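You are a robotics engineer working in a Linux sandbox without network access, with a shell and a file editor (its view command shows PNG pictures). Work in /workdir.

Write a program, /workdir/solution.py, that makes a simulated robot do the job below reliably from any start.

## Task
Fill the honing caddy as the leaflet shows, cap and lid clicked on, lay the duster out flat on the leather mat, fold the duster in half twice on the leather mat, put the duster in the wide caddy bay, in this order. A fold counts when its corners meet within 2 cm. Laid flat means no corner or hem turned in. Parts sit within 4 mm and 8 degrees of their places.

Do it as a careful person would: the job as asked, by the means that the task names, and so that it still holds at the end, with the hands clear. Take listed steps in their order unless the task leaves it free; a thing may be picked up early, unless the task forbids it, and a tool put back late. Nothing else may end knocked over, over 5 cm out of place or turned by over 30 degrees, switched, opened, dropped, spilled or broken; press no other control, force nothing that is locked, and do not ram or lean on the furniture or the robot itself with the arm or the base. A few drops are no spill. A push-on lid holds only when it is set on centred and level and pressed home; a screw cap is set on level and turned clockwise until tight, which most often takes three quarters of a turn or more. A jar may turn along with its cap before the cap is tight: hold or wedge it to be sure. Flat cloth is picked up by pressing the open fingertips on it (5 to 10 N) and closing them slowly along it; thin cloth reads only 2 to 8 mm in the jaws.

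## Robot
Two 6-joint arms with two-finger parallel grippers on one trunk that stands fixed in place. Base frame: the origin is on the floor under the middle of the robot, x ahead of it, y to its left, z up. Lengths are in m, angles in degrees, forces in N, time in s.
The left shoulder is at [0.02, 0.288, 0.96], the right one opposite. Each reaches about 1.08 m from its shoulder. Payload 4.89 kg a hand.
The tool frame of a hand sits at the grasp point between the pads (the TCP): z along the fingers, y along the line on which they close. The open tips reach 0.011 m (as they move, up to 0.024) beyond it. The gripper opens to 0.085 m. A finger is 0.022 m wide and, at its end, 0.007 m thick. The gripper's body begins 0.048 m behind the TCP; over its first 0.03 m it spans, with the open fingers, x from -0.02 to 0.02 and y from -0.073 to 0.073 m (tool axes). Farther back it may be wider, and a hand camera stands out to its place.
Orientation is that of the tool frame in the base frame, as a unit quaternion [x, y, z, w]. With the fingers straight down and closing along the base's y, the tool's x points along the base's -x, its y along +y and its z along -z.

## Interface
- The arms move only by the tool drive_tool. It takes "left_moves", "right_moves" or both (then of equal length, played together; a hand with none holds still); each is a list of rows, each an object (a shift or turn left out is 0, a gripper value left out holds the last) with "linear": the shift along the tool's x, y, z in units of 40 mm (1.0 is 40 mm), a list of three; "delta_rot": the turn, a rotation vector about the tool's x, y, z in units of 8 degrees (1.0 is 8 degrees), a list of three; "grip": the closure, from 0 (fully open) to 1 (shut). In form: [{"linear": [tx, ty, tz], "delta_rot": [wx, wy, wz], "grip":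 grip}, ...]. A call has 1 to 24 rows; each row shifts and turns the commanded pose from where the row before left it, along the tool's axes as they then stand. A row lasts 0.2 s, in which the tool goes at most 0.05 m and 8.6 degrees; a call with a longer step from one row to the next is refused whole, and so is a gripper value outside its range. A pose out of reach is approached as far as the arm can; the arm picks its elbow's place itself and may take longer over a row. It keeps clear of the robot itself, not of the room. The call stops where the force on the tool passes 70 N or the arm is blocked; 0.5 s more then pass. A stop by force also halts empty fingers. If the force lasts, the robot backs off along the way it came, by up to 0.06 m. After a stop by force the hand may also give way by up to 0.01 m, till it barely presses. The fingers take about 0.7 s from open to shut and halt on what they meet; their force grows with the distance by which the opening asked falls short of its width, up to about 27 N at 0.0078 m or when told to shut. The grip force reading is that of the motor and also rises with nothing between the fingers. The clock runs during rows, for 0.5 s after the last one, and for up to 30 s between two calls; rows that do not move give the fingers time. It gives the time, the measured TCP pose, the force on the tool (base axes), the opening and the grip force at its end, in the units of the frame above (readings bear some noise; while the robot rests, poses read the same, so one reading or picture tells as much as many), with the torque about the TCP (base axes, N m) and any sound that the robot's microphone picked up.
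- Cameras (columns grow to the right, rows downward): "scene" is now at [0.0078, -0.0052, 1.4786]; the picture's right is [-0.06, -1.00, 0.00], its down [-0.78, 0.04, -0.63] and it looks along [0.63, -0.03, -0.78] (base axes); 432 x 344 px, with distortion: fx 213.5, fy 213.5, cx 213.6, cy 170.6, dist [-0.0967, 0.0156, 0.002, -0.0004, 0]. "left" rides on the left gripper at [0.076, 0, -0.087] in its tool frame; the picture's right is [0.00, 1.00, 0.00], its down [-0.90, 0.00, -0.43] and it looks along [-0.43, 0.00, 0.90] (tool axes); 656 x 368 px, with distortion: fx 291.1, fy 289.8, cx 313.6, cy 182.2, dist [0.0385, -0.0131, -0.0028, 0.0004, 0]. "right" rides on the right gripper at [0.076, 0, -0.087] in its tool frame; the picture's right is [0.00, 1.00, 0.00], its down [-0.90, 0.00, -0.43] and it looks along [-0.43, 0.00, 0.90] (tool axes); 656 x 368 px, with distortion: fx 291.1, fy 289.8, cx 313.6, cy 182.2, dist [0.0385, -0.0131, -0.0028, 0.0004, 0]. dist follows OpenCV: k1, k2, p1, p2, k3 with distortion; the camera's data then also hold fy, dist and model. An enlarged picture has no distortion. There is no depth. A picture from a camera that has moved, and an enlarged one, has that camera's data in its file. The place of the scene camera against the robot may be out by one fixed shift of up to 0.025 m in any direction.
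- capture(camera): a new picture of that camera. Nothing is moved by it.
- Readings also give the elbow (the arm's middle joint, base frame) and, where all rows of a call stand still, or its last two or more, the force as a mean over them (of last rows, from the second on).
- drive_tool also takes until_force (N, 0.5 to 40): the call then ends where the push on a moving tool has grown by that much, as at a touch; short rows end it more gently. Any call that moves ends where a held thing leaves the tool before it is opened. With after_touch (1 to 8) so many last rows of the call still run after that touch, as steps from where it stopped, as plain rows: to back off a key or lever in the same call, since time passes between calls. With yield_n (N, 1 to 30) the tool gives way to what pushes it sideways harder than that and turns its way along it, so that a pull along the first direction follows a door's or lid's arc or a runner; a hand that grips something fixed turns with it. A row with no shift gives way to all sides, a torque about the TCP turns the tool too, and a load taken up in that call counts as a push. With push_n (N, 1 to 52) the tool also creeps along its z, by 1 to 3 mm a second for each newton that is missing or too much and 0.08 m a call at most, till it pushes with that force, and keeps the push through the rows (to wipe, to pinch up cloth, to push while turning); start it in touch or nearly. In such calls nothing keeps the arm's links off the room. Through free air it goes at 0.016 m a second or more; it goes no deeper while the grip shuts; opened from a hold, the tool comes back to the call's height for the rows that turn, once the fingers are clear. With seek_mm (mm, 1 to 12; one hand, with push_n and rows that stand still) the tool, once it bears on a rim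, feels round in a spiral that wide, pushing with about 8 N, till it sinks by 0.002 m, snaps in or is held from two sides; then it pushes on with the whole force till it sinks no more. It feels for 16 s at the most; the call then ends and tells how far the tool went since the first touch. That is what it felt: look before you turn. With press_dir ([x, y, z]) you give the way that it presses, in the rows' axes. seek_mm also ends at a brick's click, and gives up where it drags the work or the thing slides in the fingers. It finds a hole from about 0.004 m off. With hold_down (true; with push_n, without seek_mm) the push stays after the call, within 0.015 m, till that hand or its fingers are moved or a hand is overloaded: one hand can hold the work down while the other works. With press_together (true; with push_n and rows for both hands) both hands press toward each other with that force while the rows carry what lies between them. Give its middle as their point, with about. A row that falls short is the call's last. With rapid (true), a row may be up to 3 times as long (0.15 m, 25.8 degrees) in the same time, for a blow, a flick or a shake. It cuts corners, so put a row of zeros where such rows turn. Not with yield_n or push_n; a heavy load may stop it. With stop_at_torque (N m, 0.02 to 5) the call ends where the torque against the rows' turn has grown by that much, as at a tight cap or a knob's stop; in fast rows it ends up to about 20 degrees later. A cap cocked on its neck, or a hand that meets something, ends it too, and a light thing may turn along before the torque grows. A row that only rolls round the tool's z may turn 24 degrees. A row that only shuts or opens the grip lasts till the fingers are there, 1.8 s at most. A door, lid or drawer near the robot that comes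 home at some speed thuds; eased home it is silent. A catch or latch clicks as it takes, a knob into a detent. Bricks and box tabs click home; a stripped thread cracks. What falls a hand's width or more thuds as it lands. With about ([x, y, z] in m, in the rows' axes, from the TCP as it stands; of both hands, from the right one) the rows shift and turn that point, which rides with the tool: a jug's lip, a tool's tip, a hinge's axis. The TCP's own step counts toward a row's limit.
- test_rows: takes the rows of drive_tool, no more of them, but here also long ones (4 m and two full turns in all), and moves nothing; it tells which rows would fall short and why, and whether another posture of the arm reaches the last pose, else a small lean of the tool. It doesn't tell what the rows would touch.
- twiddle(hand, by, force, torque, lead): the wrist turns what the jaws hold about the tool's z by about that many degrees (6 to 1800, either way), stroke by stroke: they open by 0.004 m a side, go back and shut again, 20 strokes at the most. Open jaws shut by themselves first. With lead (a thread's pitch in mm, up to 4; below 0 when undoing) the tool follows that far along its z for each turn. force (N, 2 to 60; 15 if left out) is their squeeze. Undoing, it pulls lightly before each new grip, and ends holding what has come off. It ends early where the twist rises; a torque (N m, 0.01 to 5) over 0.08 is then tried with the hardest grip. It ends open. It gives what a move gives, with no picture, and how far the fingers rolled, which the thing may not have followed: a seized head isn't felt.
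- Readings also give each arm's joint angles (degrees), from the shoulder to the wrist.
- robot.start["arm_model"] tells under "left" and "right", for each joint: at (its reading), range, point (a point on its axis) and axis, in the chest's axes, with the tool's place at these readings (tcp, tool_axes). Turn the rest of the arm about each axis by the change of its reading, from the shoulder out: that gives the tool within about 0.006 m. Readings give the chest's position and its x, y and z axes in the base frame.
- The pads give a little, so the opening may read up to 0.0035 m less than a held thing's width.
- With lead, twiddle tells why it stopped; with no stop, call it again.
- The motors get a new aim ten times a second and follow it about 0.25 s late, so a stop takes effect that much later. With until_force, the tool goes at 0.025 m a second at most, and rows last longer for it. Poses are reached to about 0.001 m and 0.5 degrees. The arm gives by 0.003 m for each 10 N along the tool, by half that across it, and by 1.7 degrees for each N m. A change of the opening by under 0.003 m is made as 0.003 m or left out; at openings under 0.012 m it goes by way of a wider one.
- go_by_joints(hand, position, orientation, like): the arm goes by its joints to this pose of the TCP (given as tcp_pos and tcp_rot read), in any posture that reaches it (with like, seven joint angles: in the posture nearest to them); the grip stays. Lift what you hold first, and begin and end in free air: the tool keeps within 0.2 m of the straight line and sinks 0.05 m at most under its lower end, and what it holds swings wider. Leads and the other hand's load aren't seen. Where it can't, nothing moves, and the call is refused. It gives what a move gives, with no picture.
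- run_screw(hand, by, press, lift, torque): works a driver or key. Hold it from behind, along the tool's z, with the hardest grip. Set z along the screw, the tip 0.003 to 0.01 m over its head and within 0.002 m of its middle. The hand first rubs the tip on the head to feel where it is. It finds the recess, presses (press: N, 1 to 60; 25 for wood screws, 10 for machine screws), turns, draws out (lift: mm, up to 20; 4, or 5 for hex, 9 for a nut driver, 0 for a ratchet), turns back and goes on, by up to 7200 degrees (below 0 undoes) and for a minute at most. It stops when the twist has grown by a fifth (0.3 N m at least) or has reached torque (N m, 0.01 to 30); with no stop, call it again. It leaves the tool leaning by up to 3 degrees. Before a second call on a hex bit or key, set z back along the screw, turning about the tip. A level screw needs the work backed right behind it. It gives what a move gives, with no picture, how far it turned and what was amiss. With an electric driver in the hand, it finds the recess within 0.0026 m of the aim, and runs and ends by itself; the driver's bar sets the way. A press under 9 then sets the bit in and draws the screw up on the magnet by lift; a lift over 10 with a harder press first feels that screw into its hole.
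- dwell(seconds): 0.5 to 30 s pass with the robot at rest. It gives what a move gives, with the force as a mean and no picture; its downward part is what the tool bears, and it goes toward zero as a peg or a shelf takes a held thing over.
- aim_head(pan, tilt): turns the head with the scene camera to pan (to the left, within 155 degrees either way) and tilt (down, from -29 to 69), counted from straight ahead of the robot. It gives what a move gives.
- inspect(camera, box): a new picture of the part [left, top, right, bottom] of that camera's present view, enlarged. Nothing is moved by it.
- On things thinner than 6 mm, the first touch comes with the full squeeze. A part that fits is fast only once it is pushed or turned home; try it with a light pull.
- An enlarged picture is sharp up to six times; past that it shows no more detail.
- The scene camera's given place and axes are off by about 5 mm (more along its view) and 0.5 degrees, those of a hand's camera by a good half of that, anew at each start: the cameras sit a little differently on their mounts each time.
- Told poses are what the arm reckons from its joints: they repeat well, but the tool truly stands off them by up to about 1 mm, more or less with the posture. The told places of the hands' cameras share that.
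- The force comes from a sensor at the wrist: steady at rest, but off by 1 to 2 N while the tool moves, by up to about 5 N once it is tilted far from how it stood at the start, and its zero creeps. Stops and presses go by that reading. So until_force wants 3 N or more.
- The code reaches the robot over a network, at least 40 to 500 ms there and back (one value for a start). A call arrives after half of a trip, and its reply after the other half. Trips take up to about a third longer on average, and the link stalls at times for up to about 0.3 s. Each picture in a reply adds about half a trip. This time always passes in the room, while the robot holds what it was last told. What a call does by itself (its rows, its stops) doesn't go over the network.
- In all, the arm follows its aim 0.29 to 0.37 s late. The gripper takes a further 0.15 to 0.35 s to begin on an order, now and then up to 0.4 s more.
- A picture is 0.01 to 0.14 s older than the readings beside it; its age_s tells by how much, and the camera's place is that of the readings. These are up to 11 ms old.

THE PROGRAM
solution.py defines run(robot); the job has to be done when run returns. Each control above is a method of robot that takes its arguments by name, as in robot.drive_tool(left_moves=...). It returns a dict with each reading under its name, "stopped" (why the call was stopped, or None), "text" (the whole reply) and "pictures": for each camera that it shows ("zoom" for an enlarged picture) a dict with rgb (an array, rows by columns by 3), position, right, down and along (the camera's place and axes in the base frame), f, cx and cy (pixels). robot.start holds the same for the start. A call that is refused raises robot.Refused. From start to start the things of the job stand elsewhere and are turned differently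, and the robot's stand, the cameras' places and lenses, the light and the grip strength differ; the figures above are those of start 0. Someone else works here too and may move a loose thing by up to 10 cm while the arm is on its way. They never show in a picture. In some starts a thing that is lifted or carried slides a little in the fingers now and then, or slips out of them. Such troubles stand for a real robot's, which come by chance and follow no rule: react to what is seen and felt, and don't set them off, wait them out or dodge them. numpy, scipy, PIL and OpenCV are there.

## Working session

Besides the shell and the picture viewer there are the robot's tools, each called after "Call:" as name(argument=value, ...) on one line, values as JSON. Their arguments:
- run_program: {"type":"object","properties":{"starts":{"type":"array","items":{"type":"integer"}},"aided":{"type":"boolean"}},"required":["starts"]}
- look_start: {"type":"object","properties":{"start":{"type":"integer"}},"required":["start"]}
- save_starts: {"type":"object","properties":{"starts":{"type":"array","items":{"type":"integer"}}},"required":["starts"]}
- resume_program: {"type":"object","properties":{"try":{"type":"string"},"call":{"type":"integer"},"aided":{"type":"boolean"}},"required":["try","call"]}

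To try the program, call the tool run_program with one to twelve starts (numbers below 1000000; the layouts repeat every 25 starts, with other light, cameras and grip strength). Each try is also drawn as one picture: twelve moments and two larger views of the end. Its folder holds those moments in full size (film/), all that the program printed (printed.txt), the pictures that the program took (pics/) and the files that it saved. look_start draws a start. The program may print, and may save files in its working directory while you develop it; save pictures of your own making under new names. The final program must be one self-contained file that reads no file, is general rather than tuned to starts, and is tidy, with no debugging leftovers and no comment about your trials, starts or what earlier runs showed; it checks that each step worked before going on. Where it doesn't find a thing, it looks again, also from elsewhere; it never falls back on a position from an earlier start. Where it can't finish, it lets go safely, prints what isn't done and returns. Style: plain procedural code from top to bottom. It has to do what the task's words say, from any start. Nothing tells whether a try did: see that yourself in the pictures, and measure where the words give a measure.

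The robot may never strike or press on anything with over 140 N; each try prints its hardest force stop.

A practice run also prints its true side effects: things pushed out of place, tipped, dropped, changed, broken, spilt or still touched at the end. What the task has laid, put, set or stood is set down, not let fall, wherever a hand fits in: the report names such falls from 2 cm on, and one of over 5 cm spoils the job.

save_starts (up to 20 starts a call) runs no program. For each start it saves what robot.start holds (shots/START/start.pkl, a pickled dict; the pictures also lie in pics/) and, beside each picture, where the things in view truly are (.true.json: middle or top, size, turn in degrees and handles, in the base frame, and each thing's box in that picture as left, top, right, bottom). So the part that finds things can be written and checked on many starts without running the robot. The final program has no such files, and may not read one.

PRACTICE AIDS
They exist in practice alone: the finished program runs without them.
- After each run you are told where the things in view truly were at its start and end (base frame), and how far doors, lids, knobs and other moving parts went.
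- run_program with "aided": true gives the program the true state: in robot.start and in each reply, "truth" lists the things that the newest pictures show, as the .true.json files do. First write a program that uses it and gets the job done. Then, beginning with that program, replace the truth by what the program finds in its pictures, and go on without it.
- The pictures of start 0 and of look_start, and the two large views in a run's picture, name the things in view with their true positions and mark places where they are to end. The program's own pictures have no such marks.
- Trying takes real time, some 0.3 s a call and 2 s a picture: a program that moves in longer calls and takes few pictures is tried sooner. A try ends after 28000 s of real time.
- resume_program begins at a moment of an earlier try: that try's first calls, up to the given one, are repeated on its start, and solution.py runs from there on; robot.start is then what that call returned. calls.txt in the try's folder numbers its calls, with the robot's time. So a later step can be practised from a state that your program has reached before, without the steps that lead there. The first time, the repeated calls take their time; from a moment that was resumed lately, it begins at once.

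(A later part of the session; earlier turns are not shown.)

```bash
cd /workdir; ls; wc -l src/*.py
```

```text
dev
pics
runs
shots
solution.py
src
start0
tools
  181 src/a_kin.py
  141 src/b_move.py
   74 src/c_cam.py
   59 src/d_colour.py
  107 src/e_things.py
  252 src/f_see.py
  121 src/g_survey.py
  148 src/h_plan.py
  261 src/i_parts.py
  167 src/j_cloth_see.py
  419 src/k_cloth.py
   19 src/z_run.py
 1949 total
```

```bash
cd /workdir; cat src/i_parts.py
```

```text
# ---------------------------------------------------------------- handling the parts

def likest(name, T, like):
    """Of the poses that look the same as T, the one nearest to another pose."""
    if SHAPES[name]["round"]:
        return pose(T[:3, 3], tool_axes(T[:3, 2], like[:3, 0]))
    return min((T @ S for S in symmetries(name)), key=lambda same: norm(turn_between(same, like)))


def apart(name, A, B):
    """How far any point of a thing moves between two poses."""
    return float(norm(apply(A, SHAPES[name]["hull"]) - apply(B, SHAPES[name]["hull"])).max())


def lower(job, by, limit, step):
    """Goes straight down till the push has grown to the limit; tells why it stopped early."""
    return rise(job, ["right"], -by, step=step, until_force=limit)


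def settle_at(job, goal, step=0.01):
    for _ in range(3):
        stopped = drive(job, {"right": [goal]}, step=step)
        if stopped or (norm(tcp(job, "right")[:3, 3] - goal[:3, 3]) < 0.0006 and norm(turn_between(tcp(job, "right"), goal)) < 0.3):
            break


def holding(job, plan):
    return abs(gap(job, "right") - plan["width"] + 0.0015) < 0.0045


def take(job, name, plan):
    """Takes a part up and gives its pose in the hand, or None where it isn't where it was or isn't held."""
    known, goal = job["things"][name], plan["from"] @ plan["grasp"]
    if not travel(job, "right", shifted(goal, 0.06 * UP), plan["opening"], rest=2):
        return None
    hull = apply(known, SHAPES[name]["hull"])
    view = look(job, "right", np.vstack([hull + way for way in 0.02 * np.vstack([np.eye(3), -np.eye(3)])]), 1.0)
    found = search(job, [view], name, [known[:3, :3]], [hull[:, 2].min()], hunch=known)
    if found is None or apart(name, likest(name, found, known), known) > 0.012:
        del job["things"][name]
        return None
    job["things"][name] = found = likest(name, found, known)
    goal = found @ inverse(known) @ goal
    drive(job, {"right": [shifted(goal, 0.05 * UP)]})
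    drive(job, {"right": [goal]}, step=0.005, until_force=5)
    if abs(tcp(job, "right")[2, 3] - goal[2, 3]) < 0.003:
        grip(job, "right", 0)
    off = inverse(tcp(job, "right")) @ goal
    if not holding(job, plan):
        grip(job, "right", plan["opening"])
    rise(job, ["right"], 0.05, step=0.015)
    del job["things"][name]
    return pose(off[:3, 3] * [1, 0, 1]) @ inverse(plan["grasp"]) if holding(job, plan) else None


def held_as_seen(job, view, name, held):
    """The part's pose in the hand, corrected where the picture shows that it has slid."""
    hand = tcp(job, "right")
    _, firm_match, _ = fit(job, [view], name, hand @ held, [0.0003, 0.0003, 0.0003, 0.1, 0.1, 0.1], 0.002, hand[:3, :3])
    slid, slid_match, _ = fit(job, [view], name, hand @ held, [0.003, 0.0001, 0.003, 0.1, 4, 0.1], 0.014, hand[:3, :3])
    return inverse(hand) @ slid if slid_match > firm_match + 0.15 else held


def refresh_caddy(job, view):
    """Refines the place of the caddy; tells whether it is still there."""
    caddy, count = caddy_by_dots(job, view, job["things"]["caddy"], [0.0015, 0.0015, 0.0004, 0, 0, 0.4], 0.005)
    if count < 2:
        _, match, seen = fit(job, [view], "caddy", caddy, [0.001, 0.001, 0, 0, 0, 0.3], 0.004)
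        if seen > 0.1 and match < 0.4:
            return False
    move_caddy(job, caddy)
    return True


def insert(job, name, held, seat):
    """Lowers a part into its hole, giving way to the rim; tells whether it got to the floor."""
    goal = seat @ inverse(held)
    settle_at(job, shifted(goal, 0.026 * UP))
    free = force(job, "right")
    for _ in range(4):
        lower(job, tcp(job, "right")[2, 3] - goal[2, 3] + 0.001, 4, 0.0025)
        push = (force(job, "right") - free) * [1, 1, 0]
        if tcp(job, "right")[2, 3] - goal[2, 3] < 0.004:
            return True
        if norm(push) < 0.7:
            break
        drive(job, {"right": [shifted(tcp(job, "right"), 0.003 * UP + 0.001 * unit(push))]})
    return False


def press_on(job, name, held, seat):
    """Presses a cap or lid home; tells whether it clicked."""
    goal = seat @ inverse(held)
    settle_at(job, shifted(goal, (SHAPES[SEATS[name][0]]["height"] - SEATS[name][1][2] / 1000 + 0.003) * UP))
    job["heard"] = []
    lower(job, tcp(job, "right")[2, 3] - goal[2, 3] + 0.004, 4, 0.002)
    if tcp(job, "right")[2, 3] - goal[2, 3] > 0.008:
        return False
    for push in (24, 10):
        lower(job, 0.014, push, 0.0015)
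        if any("snap" in sound or "click" in sound for sound in job["heard"]):
            return True
    return False


def set_down(job, name, held, spot):
    """Lowers a part till it touches; tells whether that was on the bench."""
    goal = spot @ inverse(held)
    drive(job, {"right": [shifted(goal, 0.02 * UP)]}, step=0.01)
    lower(job, 0.028, 3, 0.003)
    return tcp(job, "right")[2, 3] - goal[2, 3] < 0.009


def let_go(job, width):
    rise(job, ["right"], 0.0005)
    grip(job, "right", width + LEAVING_ROOM)
    rise(job, ["right"], 0.06, step=0.015, rest=1)


def bring_over(job, name, held, end):
    load = moved_balls(held, np.pad(SHAPES[name]["hull"], ((0, 0), (0, 1))))
    return travel(job, "right", shifted(end @ inverse(held), 0.038 * UP), load=load, rest=2)


def deliver(job, name, plan, held, to_seat):
    """Puts the held part where the plan says; gives its pose there, or None, and its pose in the hand."""
    place = set_down if not to_seat else insert if SEATS[name][0] == "caddy" else press_on
    end = plan["to"]
    for _ in range(3):
        if not bring_over(job, name, held, end) or not holding(job, plan):
            break
        shown = apply(tcp(job, "right") @ held, SHAPES[name]["hull"])
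        view = look(job, "right", np.vstack([shown, apply(job["things"]["caddy"], DOTS)]) if to_seat else shown, 1.25)
        held = held_as_seen(job, view, name, held)
        if to_seat:
            job["things"][name] = tcp(job, "right") @ held
            still_there = refresh_caddy(job, view)
            del job["things"][name]
            if not still_there and not find_caddy(job, [look(job, "right")]):
                break
            end = likest(name, seat_of(job, name), end)
            if not still_there:
                continue
        if place(job, name, held, end) and holding(job, plan):
            return end, held
        rise(job, ["right"], 0.012, step=0.006)
    return None, held


def carry(job, name, plan, to_seat):
    """Takes a part to where the plan says, or else back to where it lay; then looks whether it is there."""
    held = take(job, name, plan)
    if held is None:
        return
    end, held = deliver(job, name, plan, held, to_seat)
    if end is None and holding(job, plan):
        end, to_seat = plan["from"], False
        if bring_over(job, name, held, end):
            set_down(job, name, held, end)
        else:
            lower(job, 0.15, 3, 0.005)
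    if not holding(job, plan):
        return
    let_go(job, plan["width"])
    shown = apply(end, SHAPES[name]["hull"])
    view = look(job, "right", np.vstack([shown, apply(job["things"]["caddy"], DOTS)]) if to_seat else shown, 1.3)
    _, match, seen = fit(job, [view], name, end, [0.001, 0.001, 0.001, 0.3, 0.3, 1], 0.004)
    if match > 0.5 or seen < 0.2:
        job["things"][name] = end
        if to_seat:
            job["seated"].append(name)
            refresh_caddy(job, view)


def seat_part(job, name):
    """Finds a part and brings it to its seat, anew after each mishap; tells whether it sits there."""
    slants = [0.2, 0.4, 0.0] * 2
    for _ in range(12):
        if name not in job["things"]:
            if not slants:
                break
            views = survey(job, slant=slants.pop(0))
            find_caddy(job, views)
            find_parts(job, views, [name])
            continue
        plan, to_seat = plan_step(job, name)
        if plan is None:
            break
        carry(job, name, plan, to_seat)
        if name in job["seated"]:
            return True
    return False


def foreseen(job, upto, caddy):
    """The job as it will stand, with the caddy at this pose, when all parts before the named one are seated."""
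    later = dict(job, things=dict(job["things"], caddy=caddy))
    for name in itertools.takewhile(lambda name: name != upto, SEATS):
        later["things"][name] = seat_of(later, name)
    return later


def fetch_early(job, name):
    """Brings a far part nearer now if the parts that stand in the caddy later would bar the way to it."""
    if name in job["things"]:
        later = foreseen(job, "pot", job["things"]["caddy"])
        plan = plan_carry(later, name, takings(later, name, job["things"][name]), seat_of(later, name))
        plan = plan_aside(job, name) if plan is None or plan["cost"] > 8 else None
        if plan:
            carry(job, name, plan, False)


def wells_cost(job, caddy):
    """How hard it will be to get at the pot's well with the caddy at this pose."""
    later = {name: foreseen(job, name, caddy) for name in ("pot", "lid")}
    return max(min(grasp[2] + best_hold(later[name], name, seat_of(later[name], name), grasp, LEAVING_ROOM)[0]
                   for grasp in grasps(name)[:8]) for name in later)


def swing_caddy(job):
    """Where the wells are out of easy reach, draws that end of the caddy a little nearer by a seated stone."""
    caddy, handle = job["things"]["caddy"], "fine bench stone"
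    pivot = caddy[:3, 3] - 0.135 * job["bench"][:3, 0]
    for angle in (0, 7, 12, 17):
        swing = nudged(np.eye(4), pivot, np.eye(3), np.array([0, 0, 0, 0, 0, -angle]))
        if wells_cost(job, swing @ caddy) < 4:
            break
    if angle == 0:
        return
    job["things"]["caddy"] = swing @ caddy
    in_the_way = [name for name in SEATS if name in job["things"] and name not in job["seated"] and distances(
        stack_solids(solids_of("caddy", swing @ caddy)), apply(job["things"][name], SHAPES[name]["hull"])).min() < 0.02]
    heap, job["heap"], job["things"]["caddy"] = job["heap"], job["heap"] + solids_of("caddy", swing @ caddy), caddy
    for name in in_the_way:
        plan = plan_aside(job, name)
        if plan:
            carry(job, name, plan, False)
    job["heap"] = heap
    options = takings(job, handle, job["things"][handle], 0.005)
    if options:
        hold = options[0][2] @ options[0][1][0]
        if travel(job, "right", shifted(hold, 0.03 * UP), 0.019) and not drive(job, {"right": [hold]}, step=0.005, until_force=5):
            grip(job, "right", 0)
            drive(job, {"right": [swing @ hold]}, step=0.005, until_force=30)
            let_go(job, 0.014)
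            move_caddy(job, swing @ caddy)
    find_caddy(job, survey(job, [0.45]))


def fill_caddy(job):
    for name in SEATS:
        if name == "fine slip stone":
            for far in sorted(("bottle", "pot"), key=lambda far: norm(job["things"].get(far, np.eye(4))[:3, 3] - ARM_BASE)):
                fetch_early(job, far)
        if name == "pot":
            swing_caddy(job)
        if not seat_part(job, name):
            return False
    return True
```

```bash
cd /workdir; cat src/b_move.py src/c_cam.py src/e_things.py src/z_run.py
```

```text
# ---------------------------------------------------------------- moving

def note(job, reply):
    job["now"] = reply
    job["heard"].append(reply["text"].lower())
    return reply


def tcp(job, hand):
    now = job["now"]
    return pose(now[hand + "_tcp_pos"], Rotation.from_quat(now[hand + "_tcp_rot"]).as_matrix())


def gap(job, hand):
    return job["now"][hand + "_finger_gap"]


def force(job, hand):
    return np.array(job["now"][hand + "_contact_force"])


def closure(opening):
    return float(np.clip(1 - opening / 0.085, 0, 1))


def row_between(A, B):
    return {"linear": (A[:3, :3].T @ (B[:3, 3] - A[:3, 3]) / 0.04).tolist(),
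            "delta_rot": (turn_between(A, B) / 8).tolist()}


def drive(job, paths, step=0.04, spin=8.0, openings=None, rest=0, **options):
    """Takes each hand through its list of poses in straight lines; tells why it stopped early."""
    last = {hand: tcp(job, hand) for hand in paths}
    rows = {hand: [] for hand in paths}
    for goals in zip(*paths.values()):
        goals = dict(zip(paths, goals))
        count = int(max(1, *(np.ceil(max(norm(T[:3, 3] - last[hand][:3, 3]) / step,
                                         norm(turn_between(last[hand], T)) / spin))
                             for hand, T in goals.items())))
        for hand, T in goals.items():
            stops = [blend(last[hand], T, k / count) for k in range(count + 1)]
            rows[hand] += [row_between(A, B) for A, B in zip(stops, stops[1:])]
        last = goals
    for hand in paths:
        rows[hand] += [{"linear": [0, 0, 0]} for _ in range(rest)]
        if openings and hand in openings:
            rows[hand][0]["grip"] = closure(openings[hand])
    for first in range(0, len(rows[hand]), 24):
        moves = {hand + "_moves": rows[hand][first:first + 24] for hand in paths}
        reply = note(job, job["robot"].drive_tool(**moves, **options))
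        if reply["stopped"]:
            return reply["stopped"]
    return None


def rise(job, hands, by, **options):
    return drive(job, {hand: [shifted(tcp(job, hand), by * UP)] for hand in hands}, **options)


def grip(job, hand, opening):
    note(job, job["robot"].drive_tool(**{hand + "_moves": [{"grip": closure(opening)}, {"linear": [0, 0, 0]}]}))
    return gap(job, hand)


def joints_of(job, hand):
    return np.delete(np.array(job["now"][hand + "_joint angles"], float), 2)


def other(hand):
    return "left" if hand == "right" else "right"


def arm_balls(hand, joints, opening):
    T, links = place_arm(hand, joints)
    return np.vstack([links, moved_balls(T, gripper_balls(round(opening, 3)))])


def sweep(stops):
    """Joint angles in small steps through a list of postures."""
    legs = [np.linspace(a, b, 2 + int(np.max(np.abs(b - a) / [2.5, 2.5, 5, 6, 6, 8])))[1:] for a, b in zip(stops, stops[1:])]
    return np.vstack(legs)


def find_route(job, hand, goal, opening, solids, load=None):
    """Tool poses that lead to the goal clear of the room, the things and the other arm, or None."""
    here, there = joints_of(job, hand), solve_arm(hand, goal, spare=0)
    if there is None:
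        return None
    mate = arm_balls(other(hand), joints_of(job, other(hand)), gap(job, other(hand)))
    mate = mate[mate[:, 3] > 0.005]

    def room(joints):
        balls = arm_balls(hand, joints, opening)
        if load is not None:
            balls = np.vstack([balls, moved_balls(place_arm(hand, joints)[0], load)])
        return min(distance_to(solids, balls), distance_between(balls[::2], mate) - 0.01)

    lifts = np.multiply.outer(sorted(itertools.product((0, 3, 7, 13, 21), repeat=2), key=sum), [0, -1.3, 0.6, -0.7, 0, 0])
    swerves = np.random.default_rng(0).normal(0, (8, 8, 10, 15, 10, 25), (80, 2, 6)) * np.linspace(0.2, 1.5, 80)[:, None, None]
    ends = min(room(here), room(there))
    best, best_path = min(0.002, ends - 0.002), None
    for first, last in lifts if load is not None else [*lifts, *swerves + np.outer((0.2, -0.2), there - here)]:
        path = sweep([here, here + first, there + last, there])
        if np.any(path < JOINT_LOW - 3) or np.any(path > JOINT_HIGH + 3):
            continue
        least = np.inf
        for joints in path[np.argsort(np.arange(len(path)) % 4, kind="stable")]:
            least = min(least, room(joints))
            if least <= best:
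                break
        if least > best:
            best, best_path = least, path
        if best > min(0.02, ends - 0.002) and best_path is not None:
            break
    if best_path is None:
        return None
    return [place_arm(hand, joints)[0] for joints in best_path[:-1]] + [goal]


def thinned(start, path, step, spin):
    """The path redrawn as poses that lie one full row apart."""
    path = [start] + path
    lengths = [max(norm(B[:3, 3] - A[:3, 3]) / step, norm(turn_between(A, B)) / spin, 1e-6) for A, B in zip(path, path[1:])]
    marks = np.concatenate([[0], np.cumsum(lengths)])
    places = np.interp(np.linspace(0, marks[-1], int(marks[-1]) + 2)[1:-1], marks, np.arange(len(path)))
    return [blend(path[int(k)], path[int(k) + 1], k % 1) for k in places] + [path[-1]]


def travel(job, hand, goal, opening=None, load=None, ignore=(), rest=1):
    """Takes a hand through free air to the goal; tells whether it got there."""
    width = gap(job, hand) if opening is None else opening
    path = find_route(job, hand, goal, width, obstacles(job, ignore), load)
    if path is None:
        return False
    pace = 1.0 if load is not None else 1.8
    path = thinned(tcp(job, hand), path, 0.046 * pace, 8.0 * pace)
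    drive(job, {hand: path}, step=0.049 * pace, spin=8.5 * pace, rest=rest, rapid=pace > 1,
          openings=None if opening is None else {hand: opening})
    return norm(tcp(job, hand)[:3, 3] - goal[:3, 3]) < 0.008 and norm(turn_between(tcp(job, hand), goal)) < 4


# ---------------------------------------------------------------- cameras

CAMERA_MOUNT = pose([0.0762, 0, -0.0866], np.array([[0, 1, 0], [-0.9028, 0, -0.43], [-0.43, 0, 0.9028]]).T)
FINGER_MARK = np.array([0.011, 0.0468, 0.008])


def told_camera_pose(picture):
    axes = np.column_stack([picture["right"], picture["down"], picture["along"]])
    return pose(picture["position"], Rotation.from_matrix(axes).as_matrix())


def project(view, points):
    q = apply(inverse(view["pose"]), points)
    return q[..., :2] / np.maximum(q[..., 2:], 1e-3) * view["f"] + view["centre"]


def rays(view, pixels):
    flat = (np.asarray(pixels, float) - view["centre"]) / view["f"]
    return unit(np.concatenate([flat, np.ones_like(flat[..., :1])], -1)) @ view["pose"][:3, :3].T


def on_level(view, pixels, height):
    eye, way = view["pose"][:3, 3], rays(view, pixels)
    return eye + way * (height - eye[2]) / np.minimum(way[..., 2:], -1e-3)


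def look(job, camera, points=None, margin=1.1):
    """An undistorted picture, enlarged to just hold the given points."""
    lens = job["robot"].start["pictures"][camera]
    size = np.array(lens["rgb"].shape[1::-1])
    middle, half = size / 2, size / 2
    if points is not None:
        told = job["head"] if camera == "scene" else tcp(job, camera) @ CAMERA_MOUNT
        whole = {"pose": told @ job["mount error"][camera], "f": lens["f"], "centre": (lens["cx"], lens["cy"])}
        pixels = np.clip(project(whole, points), 0, size)
        half = half * np.clip(margin * np.max(np.ptp(pixels, axis=0) / size), 1 / 6, 1)
        middle = np.clip((pixels.min(0) + pixels.max(0)) / 2, half, size - half)
    box = np.round([*(middle - half), *(middle + half)]).astype(int).tolist()
    picture = job["robot"].inspect(camera=camera, box=box)["pictures"]["zoom"]
    told = told_camera_pose(picture)
    if camera not in job["paint"]:
        job["paint"][camera] = bench_paint(picture["rgb"])
    return {"camera": camera, "rgb": picture["rgb"].astype(np.float32), "paint": job["paint"][camera],
            "f": picture["f"], "centre": np.array([picture["cx"], picture["cy"]]),
            "told": told, "pose": told @ job["mount error"][camera],
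            "hands": {hand: (tcp(job, hand), gap(job, hand)) for hand in ("left", "right")}}


def box_corners(middle, half):
    return np.array(middle) + np.array(half) * np.array(list(itertools.product((-1, 1), repeat=3)))


def viewing_pose(points, sight, distance, camera_side):
    """The tool pose whose camera sees the points along this line of sight, as clear of the fingers as may be."""
    eye, axes = np.mean(points, axis=0) - distance * unit(sight), tool_axes(sight, camera_side)
    seen = (points - eye) @ axes
    axes = axes @ turn([0, 1, 0], np.clip(np.degrees(np.arctan2(seen[:, 0], seen[:, 2])).max() - 4, 16, 30))
    return pose(eye - axes @ CAMERA_MOUNT[:3, 3], axes)


def go_and_look(job, hand, points, distance, sight=-UP, camera_side=None):
    """A picture of the points, taken from as near to the wished line of sight as the arm gets."""
    target, solids = np.mean(points, axis=0), obstacles(job)
    outward = unit((target - ARM_BASE * [1, 1 if hand == "right" else -1, 1]) * [1, 1, 0])
    camera_side = -job["bench"][:3, 1] if camera_side is None else camera_side
    for lean, swing in itertools.product((0, 0.12, 0.25, 0.4, 0.6, 0.8, 1.1, 1.5), (0, 30, -30, 60)):
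        T = viewing_pose(points, unit(sight) + lean * turn(UP, swing) @ outward, distance, camera_side)
        joints = solve_arm(hand, T, spare=10)
        if joints is not None and distance_to(solids, arm_balls(hand, joints, 0.085)) > 0.02:
            if travel(job, hand, T, opening=0.085, rest=2):
                return look(job, hand, points)
    return None


# ---------------------------------------------------------------- the things (sizes in mm)

def bar(x, y, low, high):
    return np.array(list(itertools.product((-x, x), (-y, y), (low, high)))) / 1000


def bevelled(x, y, high, edge=0.9):
    return np.vstack([bar(x - a, y - b, c, high - c) for a, b, c in edge * (1 - np.eye(3))])


def lathe(*rings):
    return np.array([radius * heading(angle) + z * UP for radius, z in rings for angle in range(0, 360, 8)]) / 1000


def shape(kind, pieces, solids):
    """Pieces are convex, coloured and meant for seeing; solids (half x, half y, low, high, round) for keeping clear."""
    solids = [(x / 1000, y / 1000, low / 1000, high / 1000, is_round) for x, y, low, high, is_round in solids]
    hull = np.vstack([1000 * (lathe((x, low), (x, high)) if is_round else bar(x, y, low, high))
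                      for x, y, low, high, is_round in solids])
    return {"kind": kind, "pieces": pieces, "solids": solids, "hull": hull, "round": solids[0][4],
            "height": hull[:, 2].max(), "middle": hull[:, 2].max() / 2 * UP, "span": norm(np.ptp(hull, axis=0))}


GRADES = {"coarse": "grey", "medium": "orange", "fine": "white"}
SHAPES = {
    "mat": shape("mat", [(bar(153, 153, 0, 3), "leather")], [(153, 153, 0, 3, False)]),
    "caddy": shape("caddy", [(bar(175, 105, 0, 30), "wood")], [(175, 105, 0, 30, False)]),
    **{grade + " bench stone": shape("bench stone", [(bevelled(50, 7, 42), colour)], [(50, 7, 0, 42, False)])
       for grade, colour in GRADES.items()},
    **{grade + " slip stone": shape("slip stone", [(bevelled(6.5, 6.5, 75), colour)], [(6.5, 6.5, 0, 75, False)])
       for grade, colour in GRADES.items()},
    "brush": shape("brush", [(bevelled(6.5, 6.5, 75), "green"), (lathe((6.3, 88), (7, 108)), "yellow")],
                   [(6.5, 6.5, 0, 108, False)]),
    "bottle": shape("bottle", [(lathe((22, 0), (22, 60), (7.7, 76)), "yellow white"),
                               (lathe((5.2, 80), (5.2, 91), (2.2, 100)), "white")],
                    [(22, 22, 0, 62, True), (15, 15, 62, 70, True), (8, 8, 70, 80, True), (5, 5, 80, 100, True)]),
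    "pot": shape("pot", [(lathe((21, 0), (22, 1), (22, 39), (19.3, 47.5)), "steel label paste"),
                         (lathe((18, 47.5)), "paste"), (lathe((22.2, 22.5), (22.2, 38.5)), "label")],
                 [(22, 22, 0, 39, True), (20.4, 20.4, 39, 47.5, True)]),
    "cap": shape("cap", [(lathe((9, 0), (9, 21), (7, 28)), "red")], [(9, 9, 0, 28, True)]),
    "lid": shape("lid", [(lathe((23.5, 0), (23.5, 11), (22, 13)), "blue")], [(23.5, 23.5, 0, 13, True)]),
}

# Where each part belongs, in the leaflet's order: what takes it, and the place of its foot there.
SEATS = {
    "coarse bench stone": ("caddy", (97.4, -24.1, 8)),
    "medium bench stone": ("caddy", (97.4, -55.1, 8)),
    "fine bench stone": ("caddy", (97.4, -86.1, 8)),
    "fine slip stone": ("caddy", (116.5, 16.9, 8)),
    "medium slip stone": ("caddy", (79.5, 16.9, 8)),
    "coarse slip stone": ("caddy", (42.5, 16.9, 8)),
    "brush": ("caddy", (153.5, 16.9, 8)),
    "pot": ("caddy", (130.3, 70.8, 8)),
    "bottle": ("caddy", (56.8, 70.8, 8)),
    "lid": ("pot", (0, 0, 40.5)),
    "cap": ("bottle", (0, 0, 79.5)),
}
DOTS = np.array([(42.5, 34, 30), (79.5, 34, 30), (116.5, 34, 30),
                 (161.4, -24.1, 30), (161.4, -55.1, 30), (161.4, -86.1, 30)]) / 1000
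CADDY_BLOCKS = np.array([((-175, -105, 0), (175, 105, 8)), ((18, -105, 0), (175, 105, 30)), ((-175, -105, 0), (-166, 105, 30)),
                         ((-175, -105, 0), (175, -95, 30)), ((-175, 95, 0), (175, 105, 30))]) / 1000
BENCH_HEIGHT = 0.74

# The workplace, from the middle of the mat: along the bench, toward the wall, up (m).
BENCH_TOP = ((-0.213, -0.363, -0.1), (1.3, 0.26, 0))
FREE_TOP = ((-0.22, -0.37, 0), (0.88, 0.25, 0))
FURNITURE = [BENCH_TOP, ((-1, 0.27, -1), (2, 0.5, 1.5)), ((-1, 0.22, 0.45), (2, 0.5, 0.58)),
             ((0.188, 0.028, -0.1), (0.62, 0.26, 0.015)),
             ((0.188, 0.04, 0), (1.3, 0.26, 0.07)), ((0.188, 0.075, 0), (1.3, 0.26, 0.14)),
             ((0.188, 0.11, 0), (1.3, 0.26, 0.21)), ((0.188, 0.145, 0), (1.3, 0.26, 0.28)),
             ((0.755, -0.245, 0), (0.815, -0.085, 0.022)), ((0.88, -0.3, 0), (1.3, 0.26, 0.35))]


def solids_of(name, T):
    if name == "caddy":
        return [block(T, low, high) for low, high in CADDY_BLOCKS]
    return [block(T, (-x, -y, low), (x, y, high), is_round) for x, y, low, high, is_round in SHAPES[name]["solids"]]


def things_as_solids(job, ignore=()):
    return [solid for name, T in job["things"].items() if name not in ignore for solid in solids_of(name, T)]


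def obstacles(job, ignore=()):
    room = [block(job["bench"], low, high) for low, high in FURNITURE]
    return stack_solids(room + things_as_solids(job, ignore) + ([] if "duster" in ignore else job["heap"]))


def within(T, box, points, spare=0.0):
    q = apply(inverse(T), points)[..., :2]
    return np.all((q > np.array(box[0][:2]) - spare) & (q < np.array(box[1][:2]) + spare), axis=-1)


def resting(name, axes, spot):
    """The pose of a thing with these axes that lies on the spot with its middle above it."""
    middle, low = axes @ SHAPES[name]["middle"], (SHAPES[name]["hull"] @ axes[2]).min()
    return pose(np.array(spot) - [middle[0], middle[1], low], axes)


def ways_to_lie(name):
    """The ways a thing can lie on a level top, the usual one first."""
    upright, over, side, end = np.eye(3), turn([1, 0, 0], 180), turn([1, 0, 0], 90), turn([0, 1, 0], 90)
    return {"bench stone": [upright, side, end], "slip stone": [side, upright], "brush": [side, upright],
            "bottle": [upright, side], "pot": [upright, side], "cap": [upright, side],
            }.get(SHAPES[name]["kind"], [upright])


# ---------------------------------------------------------------- the job

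def new_job(robot):
    return {"robot": robot, "now": robot.start, "things": {}, "seated": [], "heap": [], "paint": {}, "heard": [],
            "pulls": [], "lays": 0, "laid toward": 0, "chance": np.random.default_rng(0),
            "mount error": {camera: np.eye(4) for camera in ("left", "right", "scene")}}


def run(robot):
    job = new_job(robot)
    if not get_to_know(job):
        print("Not done: anything, as the caddy and the mat weren't found.")
        return
    done = tend_duster(job) if fill_caddy(job) else 0
    rest_hands(job, 2 * [*HANDS])
    undone = [name + " in its place" for name in SEATS if name not in job["seated"]] + ["duster " + stage[0] for stage in STAGES[done:]]
    print("Not done: " + ", ".join(undone) + "." if undone else "Done.")
```

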